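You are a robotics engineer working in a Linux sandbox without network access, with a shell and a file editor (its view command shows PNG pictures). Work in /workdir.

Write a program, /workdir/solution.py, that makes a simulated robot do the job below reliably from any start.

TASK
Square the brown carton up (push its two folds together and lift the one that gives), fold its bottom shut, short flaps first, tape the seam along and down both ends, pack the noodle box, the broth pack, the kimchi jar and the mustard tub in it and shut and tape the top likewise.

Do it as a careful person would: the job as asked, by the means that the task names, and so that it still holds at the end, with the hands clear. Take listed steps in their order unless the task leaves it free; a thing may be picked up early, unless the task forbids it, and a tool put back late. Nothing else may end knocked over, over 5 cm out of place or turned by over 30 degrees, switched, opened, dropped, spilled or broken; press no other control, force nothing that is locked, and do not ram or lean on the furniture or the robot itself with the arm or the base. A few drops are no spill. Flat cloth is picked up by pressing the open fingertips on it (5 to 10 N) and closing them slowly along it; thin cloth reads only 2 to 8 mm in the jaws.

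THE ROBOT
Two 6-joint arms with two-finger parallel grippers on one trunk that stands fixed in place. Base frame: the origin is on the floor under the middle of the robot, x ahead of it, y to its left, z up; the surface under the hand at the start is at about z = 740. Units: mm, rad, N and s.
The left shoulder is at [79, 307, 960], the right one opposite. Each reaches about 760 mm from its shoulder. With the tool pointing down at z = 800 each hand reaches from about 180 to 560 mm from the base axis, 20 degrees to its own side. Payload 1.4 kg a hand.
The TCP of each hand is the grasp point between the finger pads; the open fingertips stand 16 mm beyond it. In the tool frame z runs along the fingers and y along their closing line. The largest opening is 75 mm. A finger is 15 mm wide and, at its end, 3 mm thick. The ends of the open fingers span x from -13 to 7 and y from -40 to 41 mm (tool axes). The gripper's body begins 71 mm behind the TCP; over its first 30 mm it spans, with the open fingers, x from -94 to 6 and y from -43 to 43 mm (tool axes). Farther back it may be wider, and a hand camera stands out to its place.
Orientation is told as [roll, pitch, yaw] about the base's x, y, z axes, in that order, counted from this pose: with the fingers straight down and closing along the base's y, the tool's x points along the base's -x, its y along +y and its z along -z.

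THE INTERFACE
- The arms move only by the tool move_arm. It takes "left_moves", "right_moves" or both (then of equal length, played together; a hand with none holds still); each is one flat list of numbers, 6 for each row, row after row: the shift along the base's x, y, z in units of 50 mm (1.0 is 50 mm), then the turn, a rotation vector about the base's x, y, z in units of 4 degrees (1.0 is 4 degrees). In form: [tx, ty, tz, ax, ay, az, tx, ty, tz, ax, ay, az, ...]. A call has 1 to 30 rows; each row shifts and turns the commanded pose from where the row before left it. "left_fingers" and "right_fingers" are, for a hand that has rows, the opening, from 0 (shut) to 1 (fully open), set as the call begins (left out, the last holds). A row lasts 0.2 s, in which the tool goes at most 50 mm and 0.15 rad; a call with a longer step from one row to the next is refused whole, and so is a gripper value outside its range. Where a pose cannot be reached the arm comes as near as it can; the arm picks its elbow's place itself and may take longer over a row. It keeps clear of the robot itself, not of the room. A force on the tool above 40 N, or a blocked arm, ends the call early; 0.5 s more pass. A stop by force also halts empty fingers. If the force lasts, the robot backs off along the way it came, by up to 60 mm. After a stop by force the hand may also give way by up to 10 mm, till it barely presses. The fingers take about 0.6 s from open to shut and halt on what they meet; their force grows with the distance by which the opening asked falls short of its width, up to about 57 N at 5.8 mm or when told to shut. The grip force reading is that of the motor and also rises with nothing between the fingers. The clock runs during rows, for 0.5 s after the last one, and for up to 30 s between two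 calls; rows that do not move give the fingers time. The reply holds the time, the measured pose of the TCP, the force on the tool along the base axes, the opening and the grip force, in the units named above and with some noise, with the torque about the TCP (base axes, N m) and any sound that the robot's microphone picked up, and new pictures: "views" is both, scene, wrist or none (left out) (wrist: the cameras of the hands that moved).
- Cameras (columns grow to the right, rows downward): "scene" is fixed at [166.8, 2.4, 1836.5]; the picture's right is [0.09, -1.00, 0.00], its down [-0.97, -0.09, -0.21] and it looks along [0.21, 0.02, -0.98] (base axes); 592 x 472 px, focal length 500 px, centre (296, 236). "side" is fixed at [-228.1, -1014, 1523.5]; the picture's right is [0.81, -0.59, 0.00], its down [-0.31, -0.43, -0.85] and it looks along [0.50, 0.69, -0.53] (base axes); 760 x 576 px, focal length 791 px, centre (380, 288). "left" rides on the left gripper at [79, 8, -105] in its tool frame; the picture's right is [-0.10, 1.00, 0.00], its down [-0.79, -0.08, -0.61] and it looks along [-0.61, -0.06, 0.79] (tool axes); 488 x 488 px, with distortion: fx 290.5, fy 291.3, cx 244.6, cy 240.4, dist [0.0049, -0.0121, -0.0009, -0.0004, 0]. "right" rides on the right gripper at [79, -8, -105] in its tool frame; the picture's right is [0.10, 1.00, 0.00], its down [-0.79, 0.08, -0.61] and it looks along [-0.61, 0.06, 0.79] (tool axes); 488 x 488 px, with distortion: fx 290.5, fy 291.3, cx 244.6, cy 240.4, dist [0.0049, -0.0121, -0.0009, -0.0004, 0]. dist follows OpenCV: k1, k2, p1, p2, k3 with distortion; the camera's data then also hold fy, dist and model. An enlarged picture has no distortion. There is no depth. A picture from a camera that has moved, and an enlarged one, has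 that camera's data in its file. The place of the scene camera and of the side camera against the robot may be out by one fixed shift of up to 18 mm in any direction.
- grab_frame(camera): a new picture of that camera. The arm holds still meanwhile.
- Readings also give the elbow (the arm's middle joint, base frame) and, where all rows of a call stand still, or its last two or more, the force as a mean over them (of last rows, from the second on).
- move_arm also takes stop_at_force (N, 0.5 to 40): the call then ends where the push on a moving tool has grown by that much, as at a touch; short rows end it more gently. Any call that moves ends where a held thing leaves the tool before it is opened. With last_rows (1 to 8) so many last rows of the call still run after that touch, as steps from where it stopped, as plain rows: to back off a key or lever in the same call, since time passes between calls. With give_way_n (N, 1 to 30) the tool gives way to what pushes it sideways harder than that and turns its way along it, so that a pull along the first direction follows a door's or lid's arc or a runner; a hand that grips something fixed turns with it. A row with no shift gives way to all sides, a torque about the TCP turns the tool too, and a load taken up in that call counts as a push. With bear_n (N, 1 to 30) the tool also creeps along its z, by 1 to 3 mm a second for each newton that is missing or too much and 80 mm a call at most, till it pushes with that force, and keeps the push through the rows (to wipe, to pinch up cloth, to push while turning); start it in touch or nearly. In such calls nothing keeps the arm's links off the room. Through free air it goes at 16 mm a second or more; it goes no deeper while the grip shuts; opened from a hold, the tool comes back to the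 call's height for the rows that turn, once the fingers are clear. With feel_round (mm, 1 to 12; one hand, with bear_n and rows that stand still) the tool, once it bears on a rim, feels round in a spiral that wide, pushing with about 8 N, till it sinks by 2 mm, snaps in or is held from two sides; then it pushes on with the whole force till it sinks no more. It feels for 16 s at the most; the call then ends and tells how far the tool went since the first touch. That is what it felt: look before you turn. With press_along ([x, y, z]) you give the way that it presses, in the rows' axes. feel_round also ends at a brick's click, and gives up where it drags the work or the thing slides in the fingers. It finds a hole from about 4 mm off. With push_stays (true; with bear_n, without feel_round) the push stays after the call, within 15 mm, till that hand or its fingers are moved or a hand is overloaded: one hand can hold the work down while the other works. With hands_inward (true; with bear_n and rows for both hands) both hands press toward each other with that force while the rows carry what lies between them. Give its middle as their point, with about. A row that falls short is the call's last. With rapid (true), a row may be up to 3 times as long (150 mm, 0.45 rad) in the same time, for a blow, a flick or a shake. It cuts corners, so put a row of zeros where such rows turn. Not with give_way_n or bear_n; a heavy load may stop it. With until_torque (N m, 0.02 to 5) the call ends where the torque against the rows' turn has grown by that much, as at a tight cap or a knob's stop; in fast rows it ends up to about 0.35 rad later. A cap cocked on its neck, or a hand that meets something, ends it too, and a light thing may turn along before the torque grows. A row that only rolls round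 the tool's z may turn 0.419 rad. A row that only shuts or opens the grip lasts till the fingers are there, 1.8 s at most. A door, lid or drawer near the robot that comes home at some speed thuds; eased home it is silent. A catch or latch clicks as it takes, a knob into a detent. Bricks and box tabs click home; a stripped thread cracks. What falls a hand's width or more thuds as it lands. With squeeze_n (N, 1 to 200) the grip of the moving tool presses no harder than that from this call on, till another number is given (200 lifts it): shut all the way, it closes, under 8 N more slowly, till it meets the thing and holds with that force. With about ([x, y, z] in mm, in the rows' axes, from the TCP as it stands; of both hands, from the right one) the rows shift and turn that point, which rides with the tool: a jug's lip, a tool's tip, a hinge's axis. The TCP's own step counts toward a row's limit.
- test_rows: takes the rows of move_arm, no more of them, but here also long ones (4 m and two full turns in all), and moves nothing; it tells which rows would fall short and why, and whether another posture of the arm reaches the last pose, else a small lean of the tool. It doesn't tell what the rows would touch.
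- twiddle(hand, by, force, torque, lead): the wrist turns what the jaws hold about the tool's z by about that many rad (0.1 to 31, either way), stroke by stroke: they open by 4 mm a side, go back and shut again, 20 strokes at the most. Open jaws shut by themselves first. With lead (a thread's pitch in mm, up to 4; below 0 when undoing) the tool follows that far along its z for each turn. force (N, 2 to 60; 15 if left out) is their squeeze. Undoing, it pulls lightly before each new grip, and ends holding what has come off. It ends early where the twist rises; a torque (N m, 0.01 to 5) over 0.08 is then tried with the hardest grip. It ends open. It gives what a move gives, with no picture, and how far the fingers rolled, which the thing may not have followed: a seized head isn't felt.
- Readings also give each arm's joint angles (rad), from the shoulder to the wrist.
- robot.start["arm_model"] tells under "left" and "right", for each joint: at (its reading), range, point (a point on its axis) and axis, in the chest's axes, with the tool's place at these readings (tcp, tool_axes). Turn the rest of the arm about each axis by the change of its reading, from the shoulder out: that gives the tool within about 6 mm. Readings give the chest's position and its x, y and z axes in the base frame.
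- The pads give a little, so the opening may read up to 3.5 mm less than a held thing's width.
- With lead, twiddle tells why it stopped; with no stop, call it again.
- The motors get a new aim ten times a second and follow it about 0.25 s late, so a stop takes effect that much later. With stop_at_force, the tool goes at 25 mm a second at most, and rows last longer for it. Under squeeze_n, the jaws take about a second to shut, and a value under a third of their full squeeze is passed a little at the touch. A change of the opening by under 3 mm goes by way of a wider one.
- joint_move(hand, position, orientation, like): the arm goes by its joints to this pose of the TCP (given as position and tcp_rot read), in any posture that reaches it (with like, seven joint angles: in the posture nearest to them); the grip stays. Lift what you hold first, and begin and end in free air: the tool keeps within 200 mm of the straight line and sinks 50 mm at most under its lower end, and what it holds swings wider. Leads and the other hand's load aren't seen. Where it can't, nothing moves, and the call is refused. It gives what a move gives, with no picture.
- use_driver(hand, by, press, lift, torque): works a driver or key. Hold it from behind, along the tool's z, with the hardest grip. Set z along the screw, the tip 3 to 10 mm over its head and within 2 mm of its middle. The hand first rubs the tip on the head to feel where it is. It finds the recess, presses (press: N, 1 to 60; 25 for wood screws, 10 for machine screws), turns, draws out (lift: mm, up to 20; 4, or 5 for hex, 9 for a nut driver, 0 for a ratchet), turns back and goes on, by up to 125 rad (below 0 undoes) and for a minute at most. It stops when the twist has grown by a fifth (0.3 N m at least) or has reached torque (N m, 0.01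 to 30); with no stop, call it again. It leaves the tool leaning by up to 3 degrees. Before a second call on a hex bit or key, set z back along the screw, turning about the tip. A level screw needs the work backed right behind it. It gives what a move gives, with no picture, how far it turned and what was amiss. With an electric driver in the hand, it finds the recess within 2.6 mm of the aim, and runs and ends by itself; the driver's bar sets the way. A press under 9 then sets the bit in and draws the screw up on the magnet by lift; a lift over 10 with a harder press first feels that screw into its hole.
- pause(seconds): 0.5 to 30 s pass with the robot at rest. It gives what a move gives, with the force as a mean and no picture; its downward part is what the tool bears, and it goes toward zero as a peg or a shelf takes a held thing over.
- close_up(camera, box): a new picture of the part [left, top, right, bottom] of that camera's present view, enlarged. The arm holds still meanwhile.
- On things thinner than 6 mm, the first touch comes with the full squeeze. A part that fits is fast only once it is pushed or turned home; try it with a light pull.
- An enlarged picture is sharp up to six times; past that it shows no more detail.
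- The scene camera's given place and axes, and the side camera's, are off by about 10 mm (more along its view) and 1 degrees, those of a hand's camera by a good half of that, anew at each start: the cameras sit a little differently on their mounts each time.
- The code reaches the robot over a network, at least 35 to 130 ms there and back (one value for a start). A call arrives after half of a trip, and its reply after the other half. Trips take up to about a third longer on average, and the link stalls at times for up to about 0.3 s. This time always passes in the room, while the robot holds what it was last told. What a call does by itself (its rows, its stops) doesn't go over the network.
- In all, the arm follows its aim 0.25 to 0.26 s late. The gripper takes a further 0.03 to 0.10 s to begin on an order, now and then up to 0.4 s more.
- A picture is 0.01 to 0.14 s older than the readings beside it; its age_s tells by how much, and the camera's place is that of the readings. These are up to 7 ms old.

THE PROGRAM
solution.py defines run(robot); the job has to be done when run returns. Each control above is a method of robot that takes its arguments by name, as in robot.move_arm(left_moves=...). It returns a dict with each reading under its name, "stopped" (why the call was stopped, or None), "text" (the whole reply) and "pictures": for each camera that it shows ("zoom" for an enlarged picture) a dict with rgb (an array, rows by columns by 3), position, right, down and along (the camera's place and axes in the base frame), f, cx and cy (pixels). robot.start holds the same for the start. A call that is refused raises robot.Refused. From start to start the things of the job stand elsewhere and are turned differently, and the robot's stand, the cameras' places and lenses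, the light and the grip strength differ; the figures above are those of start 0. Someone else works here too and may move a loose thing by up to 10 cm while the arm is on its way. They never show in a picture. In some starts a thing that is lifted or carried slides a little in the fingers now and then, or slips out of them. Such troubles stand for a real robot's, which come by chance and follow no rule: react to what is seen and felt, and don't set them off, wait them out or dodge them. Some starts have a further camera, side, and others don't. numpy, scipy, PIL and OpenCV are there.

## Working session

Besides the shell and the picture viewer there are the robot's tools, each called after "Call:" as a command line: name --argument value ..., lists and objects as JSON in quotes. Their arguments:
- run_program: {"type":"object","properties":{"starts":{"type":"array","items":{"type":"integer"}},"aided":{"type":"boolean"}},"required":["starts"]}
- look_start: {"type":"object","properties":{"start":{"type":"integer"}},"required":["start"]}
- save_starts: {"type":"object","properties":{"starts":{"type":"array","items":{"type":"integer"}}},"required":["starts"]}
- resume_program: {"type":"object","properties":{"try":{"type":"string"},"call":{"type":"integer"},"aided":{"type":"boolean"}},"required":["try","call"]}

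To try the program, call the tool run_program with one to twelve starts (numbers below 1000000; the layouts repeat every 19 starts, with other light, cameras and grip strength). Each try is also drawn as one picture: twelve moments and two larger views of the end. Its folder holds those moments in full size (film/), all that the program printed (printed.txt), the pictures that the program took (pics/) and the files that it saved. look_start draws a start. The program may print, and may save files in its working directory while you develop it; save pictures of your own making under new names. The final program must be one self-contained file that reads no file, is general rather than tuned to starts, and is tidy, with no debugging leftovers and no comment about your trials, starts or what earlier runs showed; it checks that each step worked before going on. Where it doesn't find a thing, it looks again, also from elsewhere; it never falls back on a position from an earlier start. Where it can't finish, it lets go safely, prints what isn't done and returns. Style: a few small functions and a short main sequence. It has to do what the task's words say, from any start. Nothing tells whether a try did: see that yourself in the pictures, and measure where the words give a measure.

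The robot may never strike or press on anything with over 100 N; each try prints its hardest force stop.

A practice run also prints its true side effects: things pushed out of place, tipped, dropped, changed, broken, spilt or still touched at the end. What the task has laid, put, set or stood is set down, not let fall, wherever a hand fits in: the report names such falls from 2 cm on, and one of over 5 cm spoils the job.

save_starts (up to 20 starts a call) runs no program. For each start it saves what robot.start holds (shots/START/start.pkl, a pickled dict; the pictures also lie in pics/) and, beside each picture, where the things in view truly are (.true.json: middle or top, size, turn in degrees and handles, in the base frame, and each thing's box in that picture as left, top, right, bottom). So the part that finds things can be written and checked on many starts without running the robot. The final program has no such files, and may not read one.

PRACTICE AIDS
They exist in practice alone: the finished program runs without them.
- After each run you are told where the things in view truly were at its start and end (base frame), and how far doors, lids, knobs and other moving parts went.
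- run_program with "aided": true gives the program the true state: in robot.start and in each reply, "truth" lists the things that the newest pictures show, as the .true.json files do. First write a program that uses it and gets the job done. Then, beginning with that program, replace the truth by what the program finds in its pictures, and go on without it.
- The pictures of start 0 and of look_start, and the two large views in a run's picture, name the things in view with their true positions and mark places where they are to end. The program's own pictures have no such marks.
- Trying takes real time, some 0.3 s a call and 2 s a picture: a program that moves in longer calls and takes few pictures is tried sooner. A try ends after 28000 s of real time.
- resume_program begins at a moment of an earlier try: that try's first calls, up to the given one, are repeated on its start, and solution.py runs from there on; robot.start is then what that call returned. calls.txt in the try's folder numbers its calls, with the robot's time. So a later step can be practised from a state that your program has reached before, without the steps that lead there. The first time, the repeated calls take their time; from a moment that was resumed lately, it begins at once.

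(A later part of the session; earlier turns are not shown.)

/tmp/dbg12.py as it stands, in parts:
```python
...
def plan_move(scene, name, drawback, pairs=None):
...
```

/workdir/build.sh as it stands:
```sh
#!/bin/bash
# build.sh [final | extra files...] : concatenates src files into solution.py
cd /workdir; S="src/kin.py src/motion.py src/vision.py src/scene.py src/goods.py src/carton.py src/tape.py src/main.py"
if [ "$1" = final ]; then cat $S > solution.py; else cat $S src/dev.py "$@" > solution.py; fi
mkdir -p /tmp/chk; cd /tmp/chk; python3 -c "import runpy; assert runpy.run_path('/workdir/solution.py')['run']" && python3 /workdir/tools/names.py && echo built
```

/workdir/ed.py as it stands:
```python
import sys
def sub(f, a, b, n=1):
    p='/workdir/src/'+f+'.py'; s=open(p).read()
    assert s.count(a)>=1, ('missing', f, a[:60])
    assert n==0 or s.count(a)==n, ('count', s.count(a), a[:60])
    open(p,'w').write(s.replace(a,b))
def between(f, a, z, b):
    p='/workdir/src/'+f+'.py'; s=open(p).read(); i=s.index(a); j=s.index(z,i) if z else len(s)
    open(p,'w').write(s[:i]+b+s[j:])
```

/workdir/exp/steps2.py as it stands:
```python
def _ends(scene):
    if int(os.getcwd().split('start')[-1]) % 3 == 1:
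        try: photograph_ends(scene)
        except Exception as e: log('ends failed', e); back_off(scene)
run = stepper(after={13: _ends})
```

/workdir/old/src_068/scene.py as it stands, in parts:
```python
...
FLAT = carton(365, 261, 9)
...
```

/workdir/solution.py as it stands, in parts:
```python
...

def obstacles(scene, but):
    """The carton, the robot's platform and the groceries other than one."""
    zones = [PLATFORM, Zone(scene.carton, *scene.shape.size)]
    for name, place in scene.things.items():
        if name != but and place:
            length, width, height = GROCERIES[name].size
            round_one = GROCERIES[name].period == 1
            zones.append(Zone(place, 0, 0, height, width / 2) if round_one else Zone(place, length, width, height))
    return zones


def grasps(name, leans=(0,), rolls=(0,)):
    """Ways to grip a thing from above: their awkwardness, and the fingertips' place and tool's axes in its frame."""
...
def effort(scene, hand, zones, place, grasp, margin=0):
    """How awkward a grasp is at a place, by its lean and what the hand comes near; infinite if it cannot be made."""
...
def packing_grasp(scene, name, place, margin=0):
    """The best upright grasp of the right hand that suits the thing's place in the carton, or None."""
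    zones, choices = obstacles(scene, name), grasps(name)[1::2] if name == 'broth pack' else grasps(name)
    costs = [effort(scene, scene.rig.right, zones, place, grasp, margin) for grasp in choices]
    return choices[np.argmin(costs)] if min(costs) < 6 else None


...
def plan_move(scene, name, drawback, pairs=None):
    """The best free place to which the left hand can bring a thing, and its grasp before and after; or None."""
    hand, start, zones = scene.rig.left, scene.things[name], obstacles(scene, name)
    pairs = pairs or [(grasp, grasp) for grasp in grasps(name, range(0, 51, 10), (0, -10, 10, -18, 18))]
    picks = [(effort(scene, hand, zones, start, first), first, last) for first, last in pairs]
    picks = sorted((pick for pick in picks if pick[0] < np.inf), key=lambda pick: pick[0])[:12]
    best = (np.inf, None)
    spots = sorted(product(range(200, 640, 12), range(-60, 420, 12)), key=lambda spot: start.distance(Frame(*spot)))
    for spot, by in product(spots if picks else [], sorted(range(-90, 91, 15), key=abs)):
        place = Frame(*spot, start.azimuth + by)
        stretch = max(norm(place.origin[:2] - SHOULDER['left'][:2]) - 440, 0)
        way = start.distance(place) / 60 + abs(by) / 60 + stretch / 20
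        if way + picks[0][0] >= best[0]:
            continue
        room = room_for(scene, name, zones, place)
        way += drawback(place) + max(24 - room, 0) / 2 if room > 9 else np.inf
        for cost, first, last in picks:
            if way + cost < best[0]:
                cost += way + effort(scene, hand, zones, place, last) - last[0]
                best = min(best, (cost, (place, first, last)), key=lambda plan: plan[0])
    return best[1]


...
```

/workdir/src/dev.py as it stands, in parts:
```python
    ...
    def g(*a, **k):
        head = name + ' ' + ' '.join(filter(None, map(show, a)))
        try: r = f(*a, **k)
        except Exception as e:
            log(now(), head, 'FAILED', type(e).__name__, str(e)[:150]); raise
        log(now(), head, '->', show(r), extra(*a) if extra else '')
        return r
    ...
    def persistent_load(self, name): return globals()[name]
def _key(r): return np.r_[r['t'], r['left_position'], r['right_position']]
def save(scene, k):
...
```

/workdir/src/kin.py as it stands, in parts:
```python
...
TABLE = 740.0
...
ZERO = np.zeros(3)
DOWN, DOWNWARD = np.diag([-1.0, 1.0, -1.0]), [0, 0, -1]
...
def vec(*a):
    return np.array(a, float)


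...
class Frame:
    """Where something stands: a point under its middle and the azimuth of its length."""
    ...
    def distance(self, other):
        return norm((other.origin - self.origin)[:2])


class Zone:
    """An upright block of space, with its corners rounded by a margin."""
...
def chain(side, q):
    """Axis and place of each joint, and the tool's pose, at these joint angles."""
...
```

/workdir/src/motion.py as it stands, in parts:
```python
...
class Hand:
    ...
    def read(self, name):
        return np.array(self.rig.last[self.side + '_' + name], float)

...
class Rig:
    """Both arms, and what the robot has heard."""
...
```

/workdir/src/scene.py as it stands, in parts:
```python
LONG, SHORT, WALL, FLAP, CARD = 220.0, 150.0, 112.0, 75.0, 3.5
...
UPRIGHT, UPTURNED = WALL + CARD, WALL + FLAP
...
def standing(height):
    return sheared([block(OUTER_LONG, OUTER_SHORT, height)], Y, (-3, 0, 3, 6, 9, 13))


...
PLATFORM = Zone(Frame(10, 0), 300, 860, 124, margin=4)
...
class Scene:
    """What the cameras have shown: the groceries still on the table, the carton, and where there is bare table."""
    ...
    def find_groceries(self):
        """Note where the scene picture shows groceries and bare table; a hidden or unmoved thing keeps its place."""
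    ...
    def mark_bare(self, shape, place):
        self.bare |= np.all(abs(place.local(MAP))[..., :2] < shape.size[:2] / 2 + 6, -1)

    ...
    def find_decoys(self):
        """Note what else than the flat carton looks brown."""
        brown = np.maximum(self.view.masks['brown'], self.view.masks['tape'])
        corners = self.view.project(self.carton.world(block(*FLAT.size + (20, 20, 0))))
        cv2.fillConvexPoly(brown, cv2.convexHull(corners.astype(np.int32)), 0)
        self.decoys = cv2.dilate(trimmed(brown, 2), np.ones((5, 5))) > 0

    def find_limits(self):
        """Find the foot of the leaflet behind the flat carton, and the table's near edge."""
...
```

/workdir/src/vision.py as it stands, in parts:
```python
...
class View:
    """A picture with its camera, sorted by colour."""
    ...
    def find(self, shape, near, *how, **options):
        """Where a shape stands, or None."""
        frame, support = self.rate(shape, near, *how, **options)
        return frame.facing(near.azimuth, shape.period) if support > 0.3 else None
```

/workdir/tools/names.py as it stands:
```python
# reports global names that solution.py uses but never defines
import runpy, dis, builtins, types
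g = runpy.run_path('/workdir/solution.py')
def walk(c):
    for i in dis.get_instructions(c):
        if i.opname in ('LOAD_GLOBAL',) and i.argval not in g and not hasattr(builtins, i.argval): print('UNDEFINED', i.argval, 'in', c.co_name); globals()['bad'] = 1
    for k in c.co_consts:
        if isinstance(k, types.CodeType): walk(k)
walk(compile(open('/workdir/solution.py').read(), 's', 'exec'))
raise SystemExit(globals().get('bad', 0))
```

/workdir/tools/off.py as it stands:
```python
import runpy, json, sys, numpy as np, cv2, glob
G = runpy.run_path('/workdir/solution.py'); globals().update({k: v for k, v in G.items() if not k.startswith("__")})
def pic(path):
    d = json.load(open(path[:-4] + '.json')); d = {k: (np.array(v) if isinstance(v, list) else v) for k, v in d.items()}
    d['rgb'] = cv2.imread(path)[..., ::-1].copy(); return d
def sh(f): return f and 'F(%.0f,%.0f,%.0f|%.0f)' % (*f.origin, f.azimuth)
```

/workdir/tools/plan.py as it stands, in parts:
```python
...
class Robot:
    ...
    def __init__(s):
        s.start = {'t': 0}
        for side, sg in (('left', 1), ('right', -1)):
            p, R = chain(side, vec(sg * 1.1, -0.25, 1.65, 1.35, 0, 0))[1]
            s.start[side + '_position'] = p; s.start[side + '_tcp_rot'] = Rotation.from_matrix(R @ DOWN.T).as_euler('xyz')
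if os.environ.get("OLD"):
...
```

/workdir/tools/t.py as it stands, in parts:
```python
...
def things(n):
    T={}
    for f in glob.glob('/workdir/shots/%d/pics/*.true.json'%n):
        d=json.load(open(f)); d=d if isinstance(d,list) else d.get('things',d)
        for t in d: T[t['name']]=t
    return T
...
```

```bash
cd /workdir && cat tools/boxset.py | head -20; ls runs/084_start102/pics | tail -8; cat runs/084_start102/printed.txt | tail -12
```

```text
# builds a list of scene pictures with the carton's fitted frame and state
exec(open('/workdir/tools/off.py').read())
def boxset(pattern):
    out=[]
    for run in sorted(glob.glob('/workdir/runs/'+pattern)):
        grabs=[int(l.split()[0]) for l in open(run+'/calls.txt') if 'grab_frame' in l]
        pics=[p for p in sorted(glob.glob(run+'/pics/*.png')) if not os.path.basename(p).startswith('000')]
        if len(pics)!=len(grabs): print('skip',run,len(pics),len(grabs)); continue
        step=0; last=None
        for l in open(run+'/log.txt'):
            if 'SAVED step' in l: step=int(l.split()[-1])
            m=re.match(r' *(\d+)#(\d+) find_carton',l)
            if not m or int(m[2]) not in grabs: continue
            f=re.search(r"F\((.*?),(.*?),.*?\|(.*?)\) h(\d+) misfit ([\d. ]*)",l)
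            if f: last=Frame(*map(float,f.groups()[:3]))
            out.append(dict(run=run,step=step,t=int(m[1]),pic=pics[grabs.index(int(m[2]))],box=last,h=f and int(f[4]),misfit=f and f[5],first=pics[2]))
    return out
def view_for(e):
    d=pic(e['pic']); v=View(d,shift_of(e['run'])); v.rgb=d['rgb']; return v
306_scene.json
306_scene.png
308_scene.json
308_scene.png
310_scene.json
310_scene.png
312_scene.json
312_scene.png
Mishap: the noodle box is not where it was
Mishap: there is no room to move the noodle box
Mishap: there is no room to move the noodle box
Mishap: there is no room to move the noodle box
Mishap: there is no room to move the noodle box
Mishap: there is no room to move the noodle box
Mishap: there is no room to move the noodle box
Mishap: there is no room to move the noodle box
Stopped, as it failed 8 times. Not done: pack the noodle box, pack the broth pack, pack the kimchi jar, pack the mustard tub, fold the short top flaps, fold the long top flaps, tape the top, put the tape gun back.
```

```bash
cd /workdir && cat > /tmp/t102.py <<'E'
exec(open('/workdir/tools/off.py').read())
import time
class Robot:
    Refused = KeyError
    def __init__(s):
        s.start = {'t': 0}
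        for side, sg in (('left', 1), ('right', -1)):
            p, R = chain(side, vec(sg * 1.1, -0.25, 1.65, 1.35, 0, 0))[1]
            s.start[side + '_position'] = p; s.start[side + '_tcp_rot'] = Rotation.from_matrix(R @ DOWN.T).as_euler('xyz')
sc = Scene(Rig(Robot()))
pics = sorted(glob.glob('/workdir/runs/084_start102/pics/*scene.png'))
sc.view = View(pic(pics[3]), ZERO)
f = sc.view.find(FLAT, sc.carton, 300, 40); sc.shift = (TABLE - f.origin[2]) * Z
sc.view = View(pic(pics[3]), sc.shift); f = sc.view.find(FLAT, sc.carton, 300); sc.carton = Frame(*f.origin[:2], f.azimuth)
sc.find_limits(); sc.find_decoys(); sc.mark_bare(FLAT, sc.carton); sc.find_groceries()
sc.view = View(pic(pics[-1]), sc.shift); sc.find_groceries()
sc.carton = sc.station = Frame(397, -161, 91); sc.shape = standing(UPRIGHT+FLAP)[1]
sc.things.update({'noodle box': Frame(358, 8, -2), 'broth pack': Frame(521,239,0), 'kimchi jar': Frame(487,173), 'mustard tub': Frame(563,163)})
name = 'noodle box'
for y in (8, 0, -8, -16):
  sc.things[name] = Frame(358, y, -2)
  zones = obstacles(sc, name); hand = sc.rig.left
  for margin in (0, -8):
    picks = [(effort(sc, hand, zones, sc.things[name], g, margin), g[0]) for g in grasps(name, range(0, 51, 10), (0, -10, 10, -18, 18))]
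    print(y, margin, sorted((round(a,1), b) for a, b in picks if a < np.inf)[:6], 'right', packing_grasp(sc, name, sc.things[name]) is not None)
E
./build.sh final && time python3 /tmp/t102.py; ./build.sh exp/steps2.py
```

```text
built
8 0 [(np.float64(14.2), 9.0)] right False
8 -8 [(np.float64(3.5), 0.0), (np.float64(4.5), 1.0), (np.float64(5.8), 2.0), (np.float64(8.4), 3.0), (np.float64(9.0), 5.0), (np.float64(9.0), 5.0)] right False
0 0 [(np.float64(14.2), 9.0)] right False
0 -8 [(np.float64(3.5), 0.0), (np.float64(4.5), 1.0), (np.float64(5.8), 2.0), (np.float64(8.4), 3.0), (np.float64(9.0), 5.0), (np.float64(9.0), 5.0)] right False
-8 0 [] right False
-8 -8 [(np.float64(3.5), 0.0), (np.float64(4.5), 1.0), (np.float64(5.8), 2.0), (np.float64(8.4), 3.0), (np.float64(9.0), 5.0), (np.float64(9.0), 5.0)] right False
-16 0 [] right False
-16 -8 [(np.float64(3.5), 0.0), (np.float64(4.5), 1.0), (np.float64(5.8), 2.0), (np.float64(8.4), 3.0), (np.float64(9.0), 5.0), (np.float64(9.0), 5.0)] right False
built
real	0m1.705s
user	0m1.848s
sys	0m0.055s
```

```bash
cd /workdir && cat src/motion.py
```

```text
SHORTFALL = re.compile(r'(\w+) hand out of reach.*?row (\d+).*?short by ([\d.]+) mm')


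class Hand:
    """One arm. Its joints are springs, so it is aimed past where it is to be by what its loads bend it.

    An aim is a pair of the TCP's position and axes; p and R are the last one given.
    """

    def __init__(self, rig, side):
        self.rig, self.side, self.sign = rig, side, 1 if side == 'left' else -1
        self.weight, self.centre, self.table = 0.0, TCP, TABLE
        self.mount, self.mounts = ZERO, []
        self.holds = self.source = None
        self.rest = chain(side, vec(self.sign * 1.1, -0.25, 1.65, 1.35, 0, 0))[1]
        self.sync()

    def read(self, name):
        return np.array(self.rig.last[self.side + '_' + name], float)

    @property
    def axes(self):
        return Rotation.from_euler('xyz', self.read('tcp_rot')).as_matrix() @ DOWN

    @property
    def width(self):
        return float(self.read('grip_width'))

    @property
    def parked(self):
        return norm(self.p - self.rest[0]) < 30

    def where(self, point=TIP):
        return self.read('position') + self.axes @ point

    def outward(self, P):
        return unit((P - SHOULDER[self.side]) * (1, 1, 0))

    def reaches(self, P, R, point=TIP, margin=0):
        return slack(self.side, P - R @ point, R) > 0.06 + margin / 150

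    def leaned(self, P, R, point=TIP):
        """Axes R, leaned outward as far as it takes to reach P with them."""
        choices = (turn(np.cross(self.outward(P), Z), lean) @ R for lean in range(0, 60, 3))
        return next((Q for Q in choices if self.reaches(P, Q, point)), R)

    def pose(self, P, R, push=ZERO, point=TIP):
        """The aim that brings a point of the tool to P, with axes R, while it pushes there with this force."""
        bend = np.zeros(6)
        for _ in range(2):
            q = posture(self.side, P, R, point, bend)
            hinges, (p, Q) = chain(self.side, q)
            forces = [(P, push), (p + Q @ self.centre, self.weight * Z)]
            bend = vec(*[sum(axis @ np.cross(at - place, f) for at, f in forces) for axis, place in hinges]) / STIFFNESS
        return chain(self.side, q + bend)[1]

    def line(self, A, B, R, point=TIP):
        """The aims on the straight way from A to B."""
        places = np.linspace(A, B, 2 + int(norm(B - A) / 40))
        return [self.pose(P, self.leaned(P, R, point), point=point) for P in places]

    def swing(self, goal, start=None):
        """The aims on the way to a goal when each joint turns evenly."""
        a, b = joints(self.side, *(start or (self.p, self.R))), joints(self.side, *goal)
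        steps = 1 + int(abs(b - a).max() / 0.25)
        return [chain(self.side, a + (b - a) * k / steps)[1] for k in range(1, steps)] + [goal]

    def rise(self, height, point=TIP):
        """The aims straight up to a height."""
        here = self.where(point)
        if here[2] >= height - 5:
            return [(self.p, self.R)]
        return self.line(here, vec(*here[:2], height), self.axes, point)[1:]

    def route(self, P, R, height, point=TIP):
        """The aims up to a height, across and down to P."""
        up, down = self.rise(height, point), self.line(vec(*P[:2], max(height, P[2])), P, R, point)
        return up + self.swing(down[0], up[-1]) + down[1:]

    def sync(self):
        """Work the aim out from the readings; right only where the tool touches nothing."""
        self.p, self.R = self.pose(self.where(TCP), self.axes, point=TCP)

    def relax(self):
        """Stop pushing."""
        self.go(self.pose(self.where(), self.axes), speed=100)

    def go(self, *aims, jaws=None, **options):
        return self.rig.play({self: list(aims)}, {self: jaws}, **options)

    def shift(self, d, **options):
        return self.go((self.p + d, self.R), **options)

    def leave(self, d, **options):
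        """Go by d into free air."""
        self.shift(d, **options)
        self.sync()

    def settle(self, P, R, point=TIP):
        """Bring a point of the free tool closely to P."""
        self.go(self.pose(P, R, point=point), speed=80)
        self.sync()
        self.go(self.pose(P, R, point=point), speed=60)

    def touch(self, d, force):
        """Feel along d; True where the tool seemed to meet something."""
        return not self.shift(d, speed=15, stop_at_force=force)

    def lower(self, drop, force, **options):
        """Creep down till the tool presses with a force, which it must within a drop; gives where its tip then is."""
        heights = [self.where()[2]]
        while len(heights) < 2 or heights[-2] - heights[-1] > force:
            check(heights[0] - heights[-1] < drop, 'the %s hand met nothing under it' % self.side)
            self.grip(None, 9, bear_n=force, press_along=DOWNWARD, **options)
            heights.append(self.where()[2])
        self.sync()
        return self.where()

    def bear(self, P, R, push, point=TIP, tries=6):
        """From P on, go the way of a push until something takes it; gives where the point then is."""
        way = unit(push)
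        for _ in range(tries):
            p, Q = self.pose(P, R, push, point)
            self.go((p, Q), speed=50)
            free, F = self.pose(P, R, point=point)
            gone, give = (self.where(point) - P) @ way, (p + Q @ point - free - F @ point) @ way
            if gone < 0.35 * give:
                return self.where(point)
            P = P + gone * way
        raise Failed('the %s hand did not meet the carton' % self.side)

    def grip(self, jaws, rows=4, **options):
        self.go(*[(self.p, self.R)] * rows, jaws=jaws, **options)


class Rig:
    """Both arms, and what the robot has heard."""

    def __init__(self, robot):
        self.robot, self.last, self.heard = robot, robot.start, []
        self.hands = self.left, self.right = Hand(self, 'left'), Hand(self, 'right')

    def play(self, paths, jaws=None, speed=220.0, spin=38.0, patience=8, **options):
        """Take the hands through their aims together (mm/s, degrees/s). False where a touch ended it."""
        tracks, call = self.tracks(paths, speed, spin), dict(options)
        for hand, track in tracks.items():
            call[hand.side + '_moves'] = [float(v) for (p0, R0), (p1, R1) in zip(track, track[1:31])
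                                          for v in np.r_[(p1 - p0) / 50, rotvec(R1 @ R0.T) / (4 * RAD)]]
            if jaws and jaws.get(hand) is not None:
                call[hand.side + '_fingers'] = min(jaws[hand] / OPENING, 1.0)
        self.last = self.robot.move_arm(**call)
        text = self.last['text']
        self.heard += ' '.join(line for line in text.split('\n') if 'heard' in line).replace(',', ' ').split()
        if self.last['stopped']:
            self.sync(*tracks)
            check('stop_at_force' in options, self.last['stopped'])
            return False
        short = {side: (int(row), float(miss)) for side, row, miss in SHORTFALL.findall(text)}
        row = min([30, len(track) - 1] + [row for row, _ in short.values()])
        for hand, track in tracks.items():
            (p0, R0), (p1, R1) = track[row - 1:row + 1]
            back = min(short.get(hand.side, (0, 0))[1] / max(norm(p1 - p0), 1), 1)
            hand.p, hand.R = p1 + back * (p0 - p1), cv2.Rodrigues(back * rotvec(R0 @ R1.T))[0] @ R1
        ended = row == len(track) - 1
        check(all(miss < (6 if ended else 60) and patience for _, miss in short.values()), 'a pose was out of reach')
        rest = {hand: track[row + 1:] for hand, track in tracks.items()}
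        return ended or self.play(rest, jaws, speed * 1.01, spin * 1.01, patience - bool(short), **options)

    @staticmethod
    def tracks(paths, speed, spin):
        """The aims of each hand, row by row."""
        tracks = {hand: [(hand.p, hand.R)] for hand in paths}
        for k in range(max(map(len, paths.values()))):
            legs = {hand: (tracks[hand][-1], nearest(hand.side, *path[min(k, len(path) - 1)]))
                    for hand, path in paths.items()}
            seconds = max(max(norm(p1 - p0) / speed, norm(rotvec(R1 @ R0.T)) / (spin * RAD))
                          for (p0, R0), (p1, R1) in legs.values())
            shares = np.linspace(0, 1, 1 + max(1, int(np.ceil(seconds / 0.2))))[1:]
            for hand, ((p0, R0), (p1, R1)) in legs.items():
                w = rotvec(R1 @ R0.T)
                tracks[hand] += [nearest(hand.side, p0 + (p1 - p0) * t, cv2.Rodrigues(w * t)[0] @ R0) for t in shares]
        return tracks

    def both(self, aim_of, *steps, **options):
        """Take both hands through the aims that a function gives for each hand and step."""
        self.play({hand: [aim_of(hand, *step) for step in steps] for hand in self.hands}, **options)

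    def gather(self, aim_of, step, left, right):
        """Swing both hands to such an aim, with their jaws open this wide."""
        self.play({hand: hand.swing(aim_of(hand, *step)) for hand in self.hands}, {self.left: left, self.right: right})

    def squeeze(self, aim_of, first, steps, force, speed):
        """Press the fingertips toward each other at a first step, and keep up that force through the others."""
        self.both(aim_of, (*first, 24, 0))
        self.both(aim_of, (*first, 0, 0), (*first, 0, force), speed=40)
        self.both(aim_of, *[(*step, 0, force) for step in [first] * 8 + steps],
                  speed=speed, bear_n=force, hands_inward=True)
        self.both(aim_of, (*steps[-1], 0, 0), (*steps[-1], 30, 0), speed=50)
        self.sync()

    def park(self, *hands):
        """Swing hands, or else both, to their sides, out of the scene camera's view of the table."""
        away = {hand: hand.swing(hand.rest) for hand in hands or self.hands if not hand.parked}
        if away:
            self.play(away)
            self.sync(*away)

    def sync(self, *hands):
        for hand in hands or self.hands:
            hand.sync()

    def pause(self, seconds):
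        self.last = self.robot.pause(seconds=seconds)

    def listen(self):
        """The sounds heard since the last listening."""
        heard, self.heard = self.heard, []
        return heard

    def picture(self, camera):
        return self.robot.grab_frame(camera=camera)['pictures'][camera]
```

```bash
cd /workdir && python3 - <<'E'
exec(open('/workdir/ed.py').read())
sub('goods', '''def obstacles(scene, but):
    """The carton, the robot's platform and the groceries other than one."""
    zones = [PLATFORM, Zone(scene.carton, *scene.shape.size)]''', '''def obstacles(scene, but, graze=0):
    """The robot's platform, the groceries other than one, and the carton less the depth to which it may be grazed."""
    zones = [PLATFORM, Zone(scene.carton, *scene.shape.size - 2 * vec(graze, graze, 0))]''')
sub('goods', '''    hand, start, zones = scene.rig.left, scene.things[name], obstacles(scene, name)
    pairs = pairs or [(grasp, grasp) for grasp in grasps(name, range(0, 51, 10), (0, -10, 10, -18, 18))]
    picks = [(effort(scene, hand, zones, start, first), first, last) for first, last in pairs]
    picks = sorted((pick for pick in picks if pick[0] < np.inf), key=lambda pick: pick[0])[:12]
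    best = (np.inf, None)
''', '''    def picks_among(zones):
        picks = [(effort(scene, hand, zones, start, first), first, last) for first, last in pairs]
        return sorted((pick for pick in picks if pick[0] < np.inf), key=lambda pick: pick[0])[:12]

    hand, start, zones = scene.rig.left, scene.things[name], obstacles(scene, name)
    pairs = pairs or [(grasp, grasp) for grasp in grasps(name, range(0, 51, 10), (0, -10, 10, -18, 18))]
    picks, best = picks_among(zones) or picks_among(obstacles(scene, name, graze=10)), (np.inf, None)
''')
E
cat >> /tmp/t102.py <<'E'
for y in (8, -8, -16):
    sc.things[name] = Frame(358, y, -2); t=time.time()
    p = plan_move(sc, name, lambda place: 0 if place.distance(sc.things[name])>20 and place.origin[1]<200 and packing_grasp(sc, name, place) else np.inf); print(y, p and (sh(p[0]), p[1][0]), time.time()-t)
E
./build.sh final && python3 /tmp/t102.py | tail -3; ./build.sh exp/steps2.py
```

```text
built
8 ('F(380,24,740|-2)', 9.0) 1.7990825176239014
-8 ('F(356,24,740|-2)', 9.0) 1.6869478225708008
-16 None 0.028710365295410156
built
```

Call:
run_program --starts '[95,101,102,106,208,107,108,109,110,111,112,113]' --aided true

```text
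start 95: the program ran to its end; ended at 1409 s after 625 calls; force stops 0; side effects: none; picture: runs/087_start95/film.png
truly, at the start (base frame, mm): brown carton middle [448.0, -195.0, 742.0], turned -107.0 degrees; noodle box middle [392.0, 62.0, 757.0], turned -1.0 degrees; brown carton inside top [400.0, -180.0, 818.0], turned -107.0 degrees; broth pack middle [307.0, -72.0, 772.0], turned 24.0 degrees; kimchi jar middle [460.0, -22.0, 770.0], turned -100.0 degrees; mustard tub middle [569.0, -18.0, 760.0], turned 170.0 degrees; brown carton back bottom flap middle [314.0, -310.0, 751.0], turned to 0.0 degrees (shut 90.0, open 0.0); brown carton back wall middle [403.0, -338.0, 751.0], turned to 178.0 degrees (shut 90.0, open 0.0); tie ring middle [358.0, 385.0, 746.0], turned -45.0 degrees; brown carton front bottom flap middle [358.0, -167.0, 742.0], turned to 0.0 degrees (shut 90.0, open 0.0); brown carton back top flap middle [493.0, -366.0, 751.0], turned to 0.0 degrees (shut 90.0, open 0.0); brown carton left bottom flap middle [372.0, -135.0, 748.0], turned to 0.0 degrees (shut 90.0, open 0.0); brown carton left wall middle [458.0, -162.0, 748.0], turned to 2.0 degrees (shut 90.0, open 0.0); brown carton front top flap middle [537.0, -223.0, 742.0], turned to 0.0 degrees (shut 90.0, open 0.0); splash pan middle [375.0, 210.0, 749.0], turned -78.0 degrees; brown carton left top flap middle [544.0, -188.0, 748.0], turned to 0.0 degrees (shut 90.0, open 0.0)
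truly, at the end (base frame, mm): brown carton middle [467.0, -105.0, 797.0], turned -43.0 degrees; noodle box middle [426.0, -148.0, 764.0], turned -46.0 degrees; brown carton inside top [414.0, -161.0, 748.0], turned -43.0 degrees; broth pack middle [383.0, -193.0, 777.0], turned -46.0 degrees; kimchi jar middle [425.0, -150.0, 811.0], turned -98.0 degrees; mustard tub middle [389.0, -184.0, 829.0], turned 17.0 degrees; tie ring middle [358.0, 385.0, 746.0], turned -45.0 degrees; brown carton back wall middle [366.0, -221.0, 797.0], turned to 92.6 degrees (shut 90.0, open 0.0); brown carton back top flap middle [392.0, -194.0, 853.0], turned to 90.3 degrees (shut 90.0, open 0.0); red tape gun middle [502.0, -582.0, 769.0], turned 2.0 degrees
truly, parts that move: brown carton back bottom flap turns from 90 (shut) to 0 (open) degrees: 0 at the start, -31.7 to 90.6 on the way, 90 at the end; brown carton back wall turns from 90 (shut) to 0 (open) degrees: 178 at the start, 45 to 178 on the way, 92.6 at the end; brown carton front bottom flap turns from 90 (shut) to 0 (open) degrees: 0 at the start, 0 to 90.6 on the way, 90 at the end; brown carton back top flap turns from 90 (shut) to 0 (open) degrees: 0 at the start, -0.7 to 90.5 on the way, 90.3 at the end; brown carton left bottom flap turns from 90 (shut) to 0 (open) degrees: 0 at the start, 0 to 161.6 on the way, 89.7 at the end; brown carton left wall turns from 90 (shut) to 0 (open) degrees: 2 at the start, 2 to 135 on the way, 87.4 at the end; brown carton front top flap turns from 90 (shut) to 0 (open) degrees: 0 at the start, -30.1 to 90.4 on the way, 90.4 at the end; brown carton left top flap turns from 90 (shut) to 0 (open) degrees: 0 at the start, -0.3 to 152.5 on the way, 92 at the end
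Mishap: the fingers landed on the mustard tub

start 101: the program ran to its end; ended at 1147 s after 551 calls; force stops 0; side effects: none; picture: runs/087_start101/film.png
truly, at the start (base frame, mm): brown carton middle [396.0, -35.0, 742.0], turned -90.0 degrees; noodle box middle [411.0, 259.0, 757.0], turned -8.0 degrees; brown carton inside top [346.0, -35.0, 818.0], turned -90.0 degrees; broth pack middle [429.0, 158.0, 772.0], turned -113.0 degrees; kimchi jar middle [604.0, 205.0, 770.0], turned -64.0 degrees; mustard tub middle [568.0, 332.0, 760.0], turned -113.0 degrees; brown carton left bottom flap middle [306.0, 0.0, 748.0], turned to 0.0 degrees (shut 90.0, open 0.0); brown carton front bottom flap middle [302.0, -35.0, 742.0], turned to 0.0 degrees (shut 90.0, open 0.0); brown carton left wall middle [396.0, 0.0, 748.0], turned to 2.0 degrees (shut 90.0, open 0.0); brown carton back bottom flap middle [301.0, -185.0, 751.0], turned to 0.0 degrees (shut 90.0, open 0.0); brown carton back wall middle [395.0, -185.0, 751.0], turned to 178.0 degrees (shut 90.0, open 0.0); brown carton right bottom flap middle [305.0, -220.0, 744.0], turned to -0.0 degrees (shut 90.0, open 0.0); brown carton left top flap middle [486.0, -1.0, 748.0], turned to 0.0 degrees (shut 90.0, open 0.0); brown carton right wall middle [395.0, -221.0, 744.0], turned to 2.0 degrees (shut 90.0, open 0.0); brown carton front top flap middle [490.0, -36.0, 742.0], turned to 0.0 degrees (shut 90.0, open 0.0); splash pan middle [375.0, 410.0, 749.0], turned -78.0 degrees
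truly, at the end (base frame, mm): brown carton middle [444.0, -69.0, 797.0], turned -36.0 degrees; noodle box middle [409.0, -108.0, 764.0], turned 144.0 degrees; brown carton inside top [400.0, -132.0, 748.0], turned -36.0 degrees; broth pack middle [376.0, -161.0, 775.0], turned 149.0 degrees; kimchi jar middle [414.0, -114.0, 811.0], turned -79.0 degrees; mustard tub middle [378.0, -157.0, 827.0], turned 2.0 degrees; kimchi pot middle [165.0, -745.0, 763.0], turned -90.0 degrees; tie ring middle [358.0, 585.0, 746.0], turned -45.0 degrees; pickled radish pot middle [255.0, -745.0, 763.0], turned -90.0 degrees; splash pan middle [375.0, 410.0, 749.0], turned -78.0 degrees; bean sprout pot middle [345.0, -745.0, 763.0], turned -90.0 degrees; black bean pot middle [165.0, -835.0, 763.0], turned -90.0 degrees; seaweed pot middle [255.0, -835.0, 763.0], turned -90.0 degrees; brown carton back wall middle [350.0, -191.0, 797.0], turned to 87.9 degrees (shut 90.0, open 0.0); spinach pot middle [345.0, -835.0, 763.0], turned -90.0 degrees; red tape gun middle [482.0, -383.0, 769.0], turned -1.0 degrees
truly, parts that move: brown carton left bottom flap turns from 90 (shut) to 0 (open) degrees: 0 at the start, 0 to 153.4 on the way, 89.7 at the end; brown carton front bottom flap turns from 90 (shut) to 0 (open) degrees: 0 at the start, 0 to 90.5 on the way, 90 at the end; brown carton left wall turns from 90 (shut) to 0 (open) degrees: 2 at the start, 2 to 135 on the way, 92.1 at the end; brown carton back bottom flap turns from 90 (shut) to 0 (open) degrees: 0 at the start, -27.8 to 90.6 on the way, 90 at the end; brown carton back wall turns from 90 (shut) to 0 (open) degrees: 178 at the start, 45 to 178 on the way, 87.9 at the end; brown carton right bottom flap turns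 from 90 (shut) to 0 (open) degrees: -0 at the start, -0 to 160.8 on the way, 89.7 at the end; brown carton left top flap turns from 90 (shut) to 0 (open) degrees: 0 at the start, -1.4 to 152.3 on the way, 91.8 at the end; brown carton right wall turns from 90 (shut) to 0 (open) degrees: 2 at the start, 2 to 135 on the way, 92.1 at the end
Mishap: stopped in row 8 (left hand): the held thing left the tool; the commanded pose is now the measured one

start 102: the program ran to its end; ended at 1128 s after 531 calls; force stops 0; side effects: none; picture: runs/087_start102/film.png
truly, at the start (base frame, mm): brown carton middle [450.0, -175.0, 742.0], turned -90.0 degrees; noodle box middle [385.0, 100.0, 757.0], turned -2.0 degrees; brown carton inside top [400.0, -175.0, 818.0], turned -90.0 degrees; broth pack middle [310.0, -22.0, 772.0], turned 151.0 degrees; kimchi jar middle [523.0, 57.0, 770.0], turned 16.0 degrees; mustard tub middle [563.0, 163.0, 760.0], turned 17.0 degrees; tie ring middle [358.0, 435.0, 746.0], turned -45.0 degrees; brown carton back bottom flap middle [356.0, -325.0, 751.0], turned to 0.0 degrees (shut 90.0, open 0.0); brown carton front bottom flap middle [356.0, -175.0, 742.0], turned to 0.0 degrees (shut 90.0, open 0.0); brown carton left bottom flap middle [360.0, -140.0, 748.0], turned to 0.0 degrees (shut 90.0, open 0.0); brown carton back wall middle [450.0, -325.0, 751.0], turned to 178.0 degrees (shut 90.0, open 0.0); brown carton left wall middle [450.0, -140.0, 748.0], turned to 2.0 degrees (shut 90.0, open 0.0); splash pan middle [375.0, 260.0, 749.0], turned -78.0 degrees; brown carton back top flap middle [544.0, -325.0, 751.0], turned to 0.0 degrees (shut 90.0, open 0.0); brown carton front top flap middle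 [544.0, -175.0, 742.0], turned to 0.0 degrees (shut 90.0, open 0.0); brown carton left top flap middle [540.0, -140.0, 748.0], turned to 0.0 degrees (shut 90.0, open 0.0)
truly, at the end (base frame, mm): brown carton middle [457.0, -100.0, 797.0], turned -40.0 degrees; noodle box middle [428.0, -147.0, 764.0], turned 141.0 degrees; brown carton inside top [408.0, -159.0, 748.0], turned -40.0 degrees; broth pack middle [389.0, -190.0, 775.0], turned 139.0 degrees; kimchi jar middle [425.0, -146.0, 811.0], turned 16.0 degrees; mustard tub middle [390.0, -187.0, 827.0], turned -95.0 degrees; tie ring middle [358.0, 435.0, 746.0], turned -45.0 degrees; red tape gun middle [465.0, -555.0, 769.0], turned 7.0 degrees; brown carton back wall middle [363.0, -223.0, 797.0], turned to 92.5 degrees (shut 90.0, open 0.0); splash pan middle [375.0, 260.0, 749.0], turned -78.0 degrees; brown carton back top flap middle [388.0, -193.0, 853.0], turned to 90.2 degrees (shut 90.0, open 0.0)
truly, parts that move: brown carton back bottom flap turns from 90 (shut) to 0 (open) degrees: 0 at the start, -35.3 to 90.6 on the way, 90 at the end; brown carton front bottom flap turns from 90 (shut) to 0 (open) degrees: 0 at the start, -1.4 to 90.5 on the way, 90 at the end; brown carton left bottom flap turns from 90 (shut) to 0 (open) degrees: 0 at the start, 0 to 160.4 on the way, 89.7 at the end; brown carton back wall turns from 90 (shut) to 0 (open) degrees: 178 at the start, 45 to 178 on the way, 92.5 at the end; brown carton left wall turns from 90 (shut) to 0 (open) degrees: 2 at the start, 2 to 135 on the way, 87.5 at the end; brown carton back top flap turns from 90 (shut) to 0 (open) degrees: 0 at the start, -0.5 to 90.4 on the way, 90.2 at the end; brown carton front top flap turns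 from 90 (shut) to 0 (open) degrees: 0 at the start, -33.9 to 90.5 on the way, 90.5 at the end; brown carton left top flap turns from 90 (shut) to 0 (open) degrees: 0 at the start, 0 to 159.9 on the way, 96.5 at the end

start 106: the program ran to its end; ended at 1121 s after 528 calls; force stops 0; side effects: none; picture: runs/087_start106/film.png
truly, at the start (base frame, mm): brown carton middle [315.0, -206.0, 742.0], turned -92.0 degrees; noodle box middle [350.0, 59.0, 757.0], turned -86.0 degrees; brown carton inside top [265.0, -204.0, 818.0], turned -92.0 degrees; broth pack middle [442.0, -8.0, 772.0], turned 45.0 degrees; kimchi jar middle [220.0, -1.0, 770.0], turned -58.0 degrees; mustard tub middle [429.0, 169.0, 760.0], turned -130.0 degrees; brown carton left wall middle [316.0, -171.0, 748.0], turned to 2.0 degrees (shut 90.0, open 0.0); brown carton left top flap middle [406.0, -175.0, 748.0], turned to 0.0 degrees (shut 90.0, open 0.0); brown carton front top flap middle [409.0, -210.0, 742.0], turned to 0.0 degrees (shut 90.0, open 0.0); brown carton left bottom flap middle [226.0, -168.0, 748.0], turned to 0.0 degrees (shut 90.0, open 0.0); brown carton front bottom flap middle [221.0, -203.0, 742.0], turned to 0.0 degrees (shut 90.0, open 0.0); brown carton back wall middle [309.0, -356.0, 751.0], turned to 178.0 degrees (shut 90.0, open 0.0); brown carton back top flap middle [403.0, -360.0, 751.0], turned to 0.0 degrees (shut 90.0, open 0.0); brown carton back bottom flap middle [215.0, -352.0, 751.0], turned to 0.0 degrees (shut 90.0, open 0.0); brown carton right wall middle [308.0, -391.0, 744.0], turned to 2.0 degrees (shut 90.0, open 0.0); splash pan middle [275.0, 260.0, 749.0], turned -78.0 degrees
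truly, at the end (base frame, mm): brown carton middle [451.0, -116.0, 797.0], turned -44.0 degrees; noodle box middle [415.0, -156.0, 764.0], turned 134.0 degrees; brown carton inside top [398.0, -171.0, 748.0], turned -44.0 degrees; broth pack middle [372.0, -198.0, 775.0], turned 136.0 degrees; mustard tub middle [374.0, -193.0, 827.0], turned 115.0 degrees; tie ring middle [258.0, 435.0, 746.0], turned -45.0 degrees; red tape gun middle [398.0, -542.0, 769.0], turned 3.0 degrees; splash pan middle [275.0, 260.0, 749.0], turned -78.0 degrees; cup washer foot middle [435.0, 385.0, 759.0], turned -90.0 degrees; brown carton back wall middle [349.0, -230.0, 797.0], turned to 92.5 degrees (shut 90.0, open 0.0); brown carton back top flap middle [375.0, -203.0, 853.0], turned to 90.3 degrees (shut 90.0, open 0.0); brown carton right top flap middle [452.0, -226.0, 846.0], turned to 95.3 degrees (shut 90.0, open 0.0); pickled radish pot middle [155.0, -895.0, 763.0], turned -90.0 degrees
truly, parts that move: brown carton left wall turns from 90 (shut) to 0 (open) degrees: 2 at the start, 2 to 135.1 on the way, 87.5 at the end; brown carton left top flap turns from 90 (shut) to 0 (open) degrees: 0 at the start, 0 to 160.3 on the way, 96.8 at the end; brown carton front top flap turns from 90 (shut) to 0 (open) degrees: 0 at the start, -32.4 to 90.5 on the way, 90.5 at the end; brown carton left bottom flap turns from 90 (shut) to 0 (open) degrees: 0 at the start, 0 to 160.6 on the way, 89.7 at the end; brown carton front bottom flap turns from 90 (shut) to 0 (open) degrees: 0 at the start, -1.4 to 90.6 on the way, 90 at the end; brown carton back wall turns from 90 (shut) to 0 (open) degrees: 178 at the start, 45 to 178 on the way, 92.5 at the end; brown carton back top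 flap turns from 90 (shut) to 0 (open) degrees: 0 at the start, -0.8 to 90.5 on the way, 90.3 at the end; brown carton back bottom flap turns from 90 (shut) to 0 (open) degrees: 0 at the start, -34.5 to 90.6 on the way, 90 at the end

start 208: the program ran to its end; ended at 1107 s after 539 calls; force stops 0; side effects: none; picture: runs/087_start208/film.png
truly, at the start (base frame, mm): brown carton middle [286.0, -141.0, 742.0], turned -59.0 degrees; noodle box middle [277.0, 154.0, 757.0], turned 15.0 degrees; brown carton inside top [244.0, -166.0, 818.0], turned -59.0 degrees; broth pack middle [210.0, 43.0, 772.0], turned 109.0 degrees; kimchi jar middle [428.0, 84.0, 770.0], turned 167.0 degrees; mustard tub middle [452.0, 171.0, 760.0], turned -173.0 degrees; tie ring middle [258.0, 485.0, 746.0], turned -45.0 degrees; splash pan middle [275.0, 310.0, 749.0], turned -78.0 degrees; brown carton back wall middle [364.0, -269.0, 751.0], turned to 178.0 degrees (shut 90.0, open 0.0); brown carton back bottom flap middle [284.0, -318.0, 751.0], turned to 0.0 degrees (shut 90.0, open 0.0); cup washer foot middle [435.0, 435.0, 759.0], turned -90.0 degrees; brown carton back top flap middle [444.0, -220.0, 751.0], turned to 0.0 degrees (shut 90.0, open 0.0); brown carton front bottom flap middle [206.0, -189.0, 742.0], turned to 0.0 degrees (shut 90.0, open 0.0); brown carton left wall middle [268.0, -111.0, 748.0], turned to 2.0 degrees (shut 90.0, open 0.0); brown carton left bottom flap middle [191.0, -157.0, 748.0], turned to 0.0 degrees (shut 90.0, open 0.0); brown carton front top flap middle [366.0, -92.0, 742.0], turned to 0.0 degrees (shut 90.0, open 0.0)
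truly, at the end (base frame, mm): brown carton middle [450.0, -98.0, 797.0], turned -37.0 degrees; noodle box middle [417.0, -143.0, 764.0], turned 143.0 degrees; brown carton inside top [404.0, -160.0, 748.0], turned -37.0 degrees; broth pack middle [378.0, -196.0, 775.0], turned 145.0 degrees; kimchi jar middle [422.0, -145.0, 811.0], turned 151.0 degrees; mustard tub middle [385.0, -195.0, 827.0], turned 81.0 degrees; tie ring middle [258.0, 485.0, 746.0], turned -45.0 degrees; red tape gun middle [360.0, -485.0, 769.0], turned 14.0 degrees; splash pan middle [275.0, 310.0, 749.0], turned -78.0 degrees; cup washer foot middle [435.0, 435.0, 759.0], turned -90.0 degrees; brown carton back wall middle [363.0, -225.0, 797.0], turned to 92.5 degrees (shut 90.0, open 0.0); brown carton back top flap middle [386.0, -194.0, 853.0], turned to 90.3 degrees (shut 90.0, open 0.0); pickled radish pot middle [155.0, -845.0, 763.0], turned -90.0 degrees; bean sprout pot middle [245.0, -845.0, 763.0], turned -90.0 degrees; kimchi pot middle [65.0, -845.0, 763.0], turned -90.0 degrees; brown carton right top flap middle [465.0, -207.0, 845.0], turned to 96.8 degrees (shut 90.0, open 0.0)
truly, parts that move: brown carton back wall turns from 90 (shut) to 0 (open) degrees: 178 at the start, 45 to 178 on the way, 92.5 at the end; brown carton back bottom flap turns from 90 (shut) to 0 (open) degrees: 0 at the start, -31.6 to 90.6 on the way, 90 at the end; brown carton back top flap turns from 90 (shut) to 0 (open) degrees: 0 at the start, -0.9 to 90.5 on the way, 90.3 at the end; brown carton front bottom flap turns from 90 (shut) to 0 (open) degrees: 0 at the start, 0 to 90.4 on the way, 90 at the end; brown carton left wall turns from 90 (shut) to 0 (open) degrees: 2 at the start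, 2 to 135 on the way, 87.5 at the end; brown carton left bottom flap turns from 90 (shut) to 0 (open) degrees: 0 at the start, 0 to 154 on the way, 89.7 at the end; brown carton front top flap turns from 90 (shut) to 0 (open) degrees: 0 at the start, -31.8 to 90.5 on the way, 90.5 at the end; brown carton left top flap turns from 90 (shut) to 0 (open) degrees: 0 at the start, -1.5 to 157.3 on the way, 97.6 at the end

start 107: the program ran to its end; ended at 1345 s after 608 calls; force stops 0; side effects: none; picture: runs/087_start107/film.png
truly, at the start (base frame, mm): brown carton middle [523.0, -176.0, 742.0], turned -90.0 degrees; noodle box middle [423.0, 11.0, 757.0], turned -6.0 degrees; brown carton inside top [473.0, -177.0, 818.0], turned -90.0 degrees; broth pack middle [664.0, 64.0, 772.0], turned -131.0 degrees; kimchi jar middle [407.0, 102.0, 770.0], turned -3.0 degrees; mustard tub middle [571.0, 69.0, 760.0], turned -36.0 degrees; brown carton front bottom flap middle [429.0, -177.0, 742.0], turned to 0.0 degrees (shut 90.0, open 0.0); brown carton left bottom flap middle [433.0, -142.0, 748.0], turned to 0.0 degrees (shut 90.0, open 0.0); tie ring middle [408.0, 435.0, 746.0], turned -45.0 degrees; brown carton back bottom flap middle [430.0, -327.0, 751.0], turned to 0.0 degrees (shut 90.0, open 0.0); brown carton left wall middle [523.0, -141.0, 748.0], turned to 2.0 degrees (shut 90.0, open 0.0); splash pan middle [425.0, 260.0, 749.0], turned -78.0 degrees; brown carton back wall middle [524.0, -326.0, 751.0], turned to 178.0 degrees (shut 90.0, open 0.0); brown carton left top flap middle [613.0, -141.0, 748.0], turned to 0.0 degrees (shut 90.0, open 0.0); brown carton front top flap middle [617.0, -176.0, 742.0], turned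 to 0.0 degrees (shut 90.0, open 0.0); cup washer foot middle [585.0, 385.0, 759.0], turned -90.0 degrees
truly, at the end (base frame, mm): brown carton middle [478.0, -89.0, 797.0], turned -42.0 degrees; noodle box middle [443.0, -131.0, 764.0], turned -43.0 degrees; brown carton inside top [427.0, -146.0, 748.0], turned -42.0 degrees; broth pack middle [409.0, -180.0, 775.0], turned 137.0 degrees; kimchi jar middle [444.0, -129.0, 811.0], turned -23.0 degrees; mustard tub middle [407.0, -176.0, 827.0], turned -146.0 degrees; tie ring middle [408.0, 435.0, 746.0], turned -45.0 degrees; brown carton back wall middle [380.0, -207.0, 797.0], turned to 92.5 degrees (shut 90.0, open 0.0); red tape gun middle [511.0, -521.0, 769.0], turned -3.0 degrees; splash pan middle [425.0, 260.0, 749.0], turned -78.0 degrees; brown carton back top flap middle [405.0, -179.0, 853.0], turned to 90.3 degrees (shut 90.0, open 0.0)
truly, parts that move: brown carton front bottom flap turns from 90 (shut) to 0 (open) degrees: 0 at the start, -1.5 to 90.6 on the way, 90 at the end; brown carton left bottom flap turns from 90 (shut) to 0 (open) degrees: 0 at the start, 0 to 162.4 on the way, 89.7 at the end; brown carton back bottom flap turns from 90 (shut) to 0 (open) degrees: 0 at the start, -35.5 to 90.8 on the way, 90 at the end; brown carton left wall turns from 90 (shut) to 0 (open) degrees: 2 at the start, 2 to 135 on the way, 87.5 at the end; brown carton back wall turns from 90 (shut) to 0 (open) degrees: 178 at the start, 45 to 178 on the way, 92.5 at the end; brown carton left top flap turns from 90 (shut) to 0 (open) degrees: 0 at the start, 0 to 160.6 on the way, 97 at the end; brown carton front top flap turns from 90 (shut) to 0 (open) degrees: 0 at the start, -35.1 to 90.5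 on the way, 90.5 at the end; brown carton back top flap turns from 90 (shut) to 0 (open) degrees: 0 at the start, -0.9 to 90.6 on the way, 90.3 at the end
Mishap: the mustard tub is not where it was
Mishap: the mustard tub is not where it was

start 108: the program ran to its end; ended at 1121 s after 525 calls; force stops 0; side effects: none; picture: runs/087_start108/film.png
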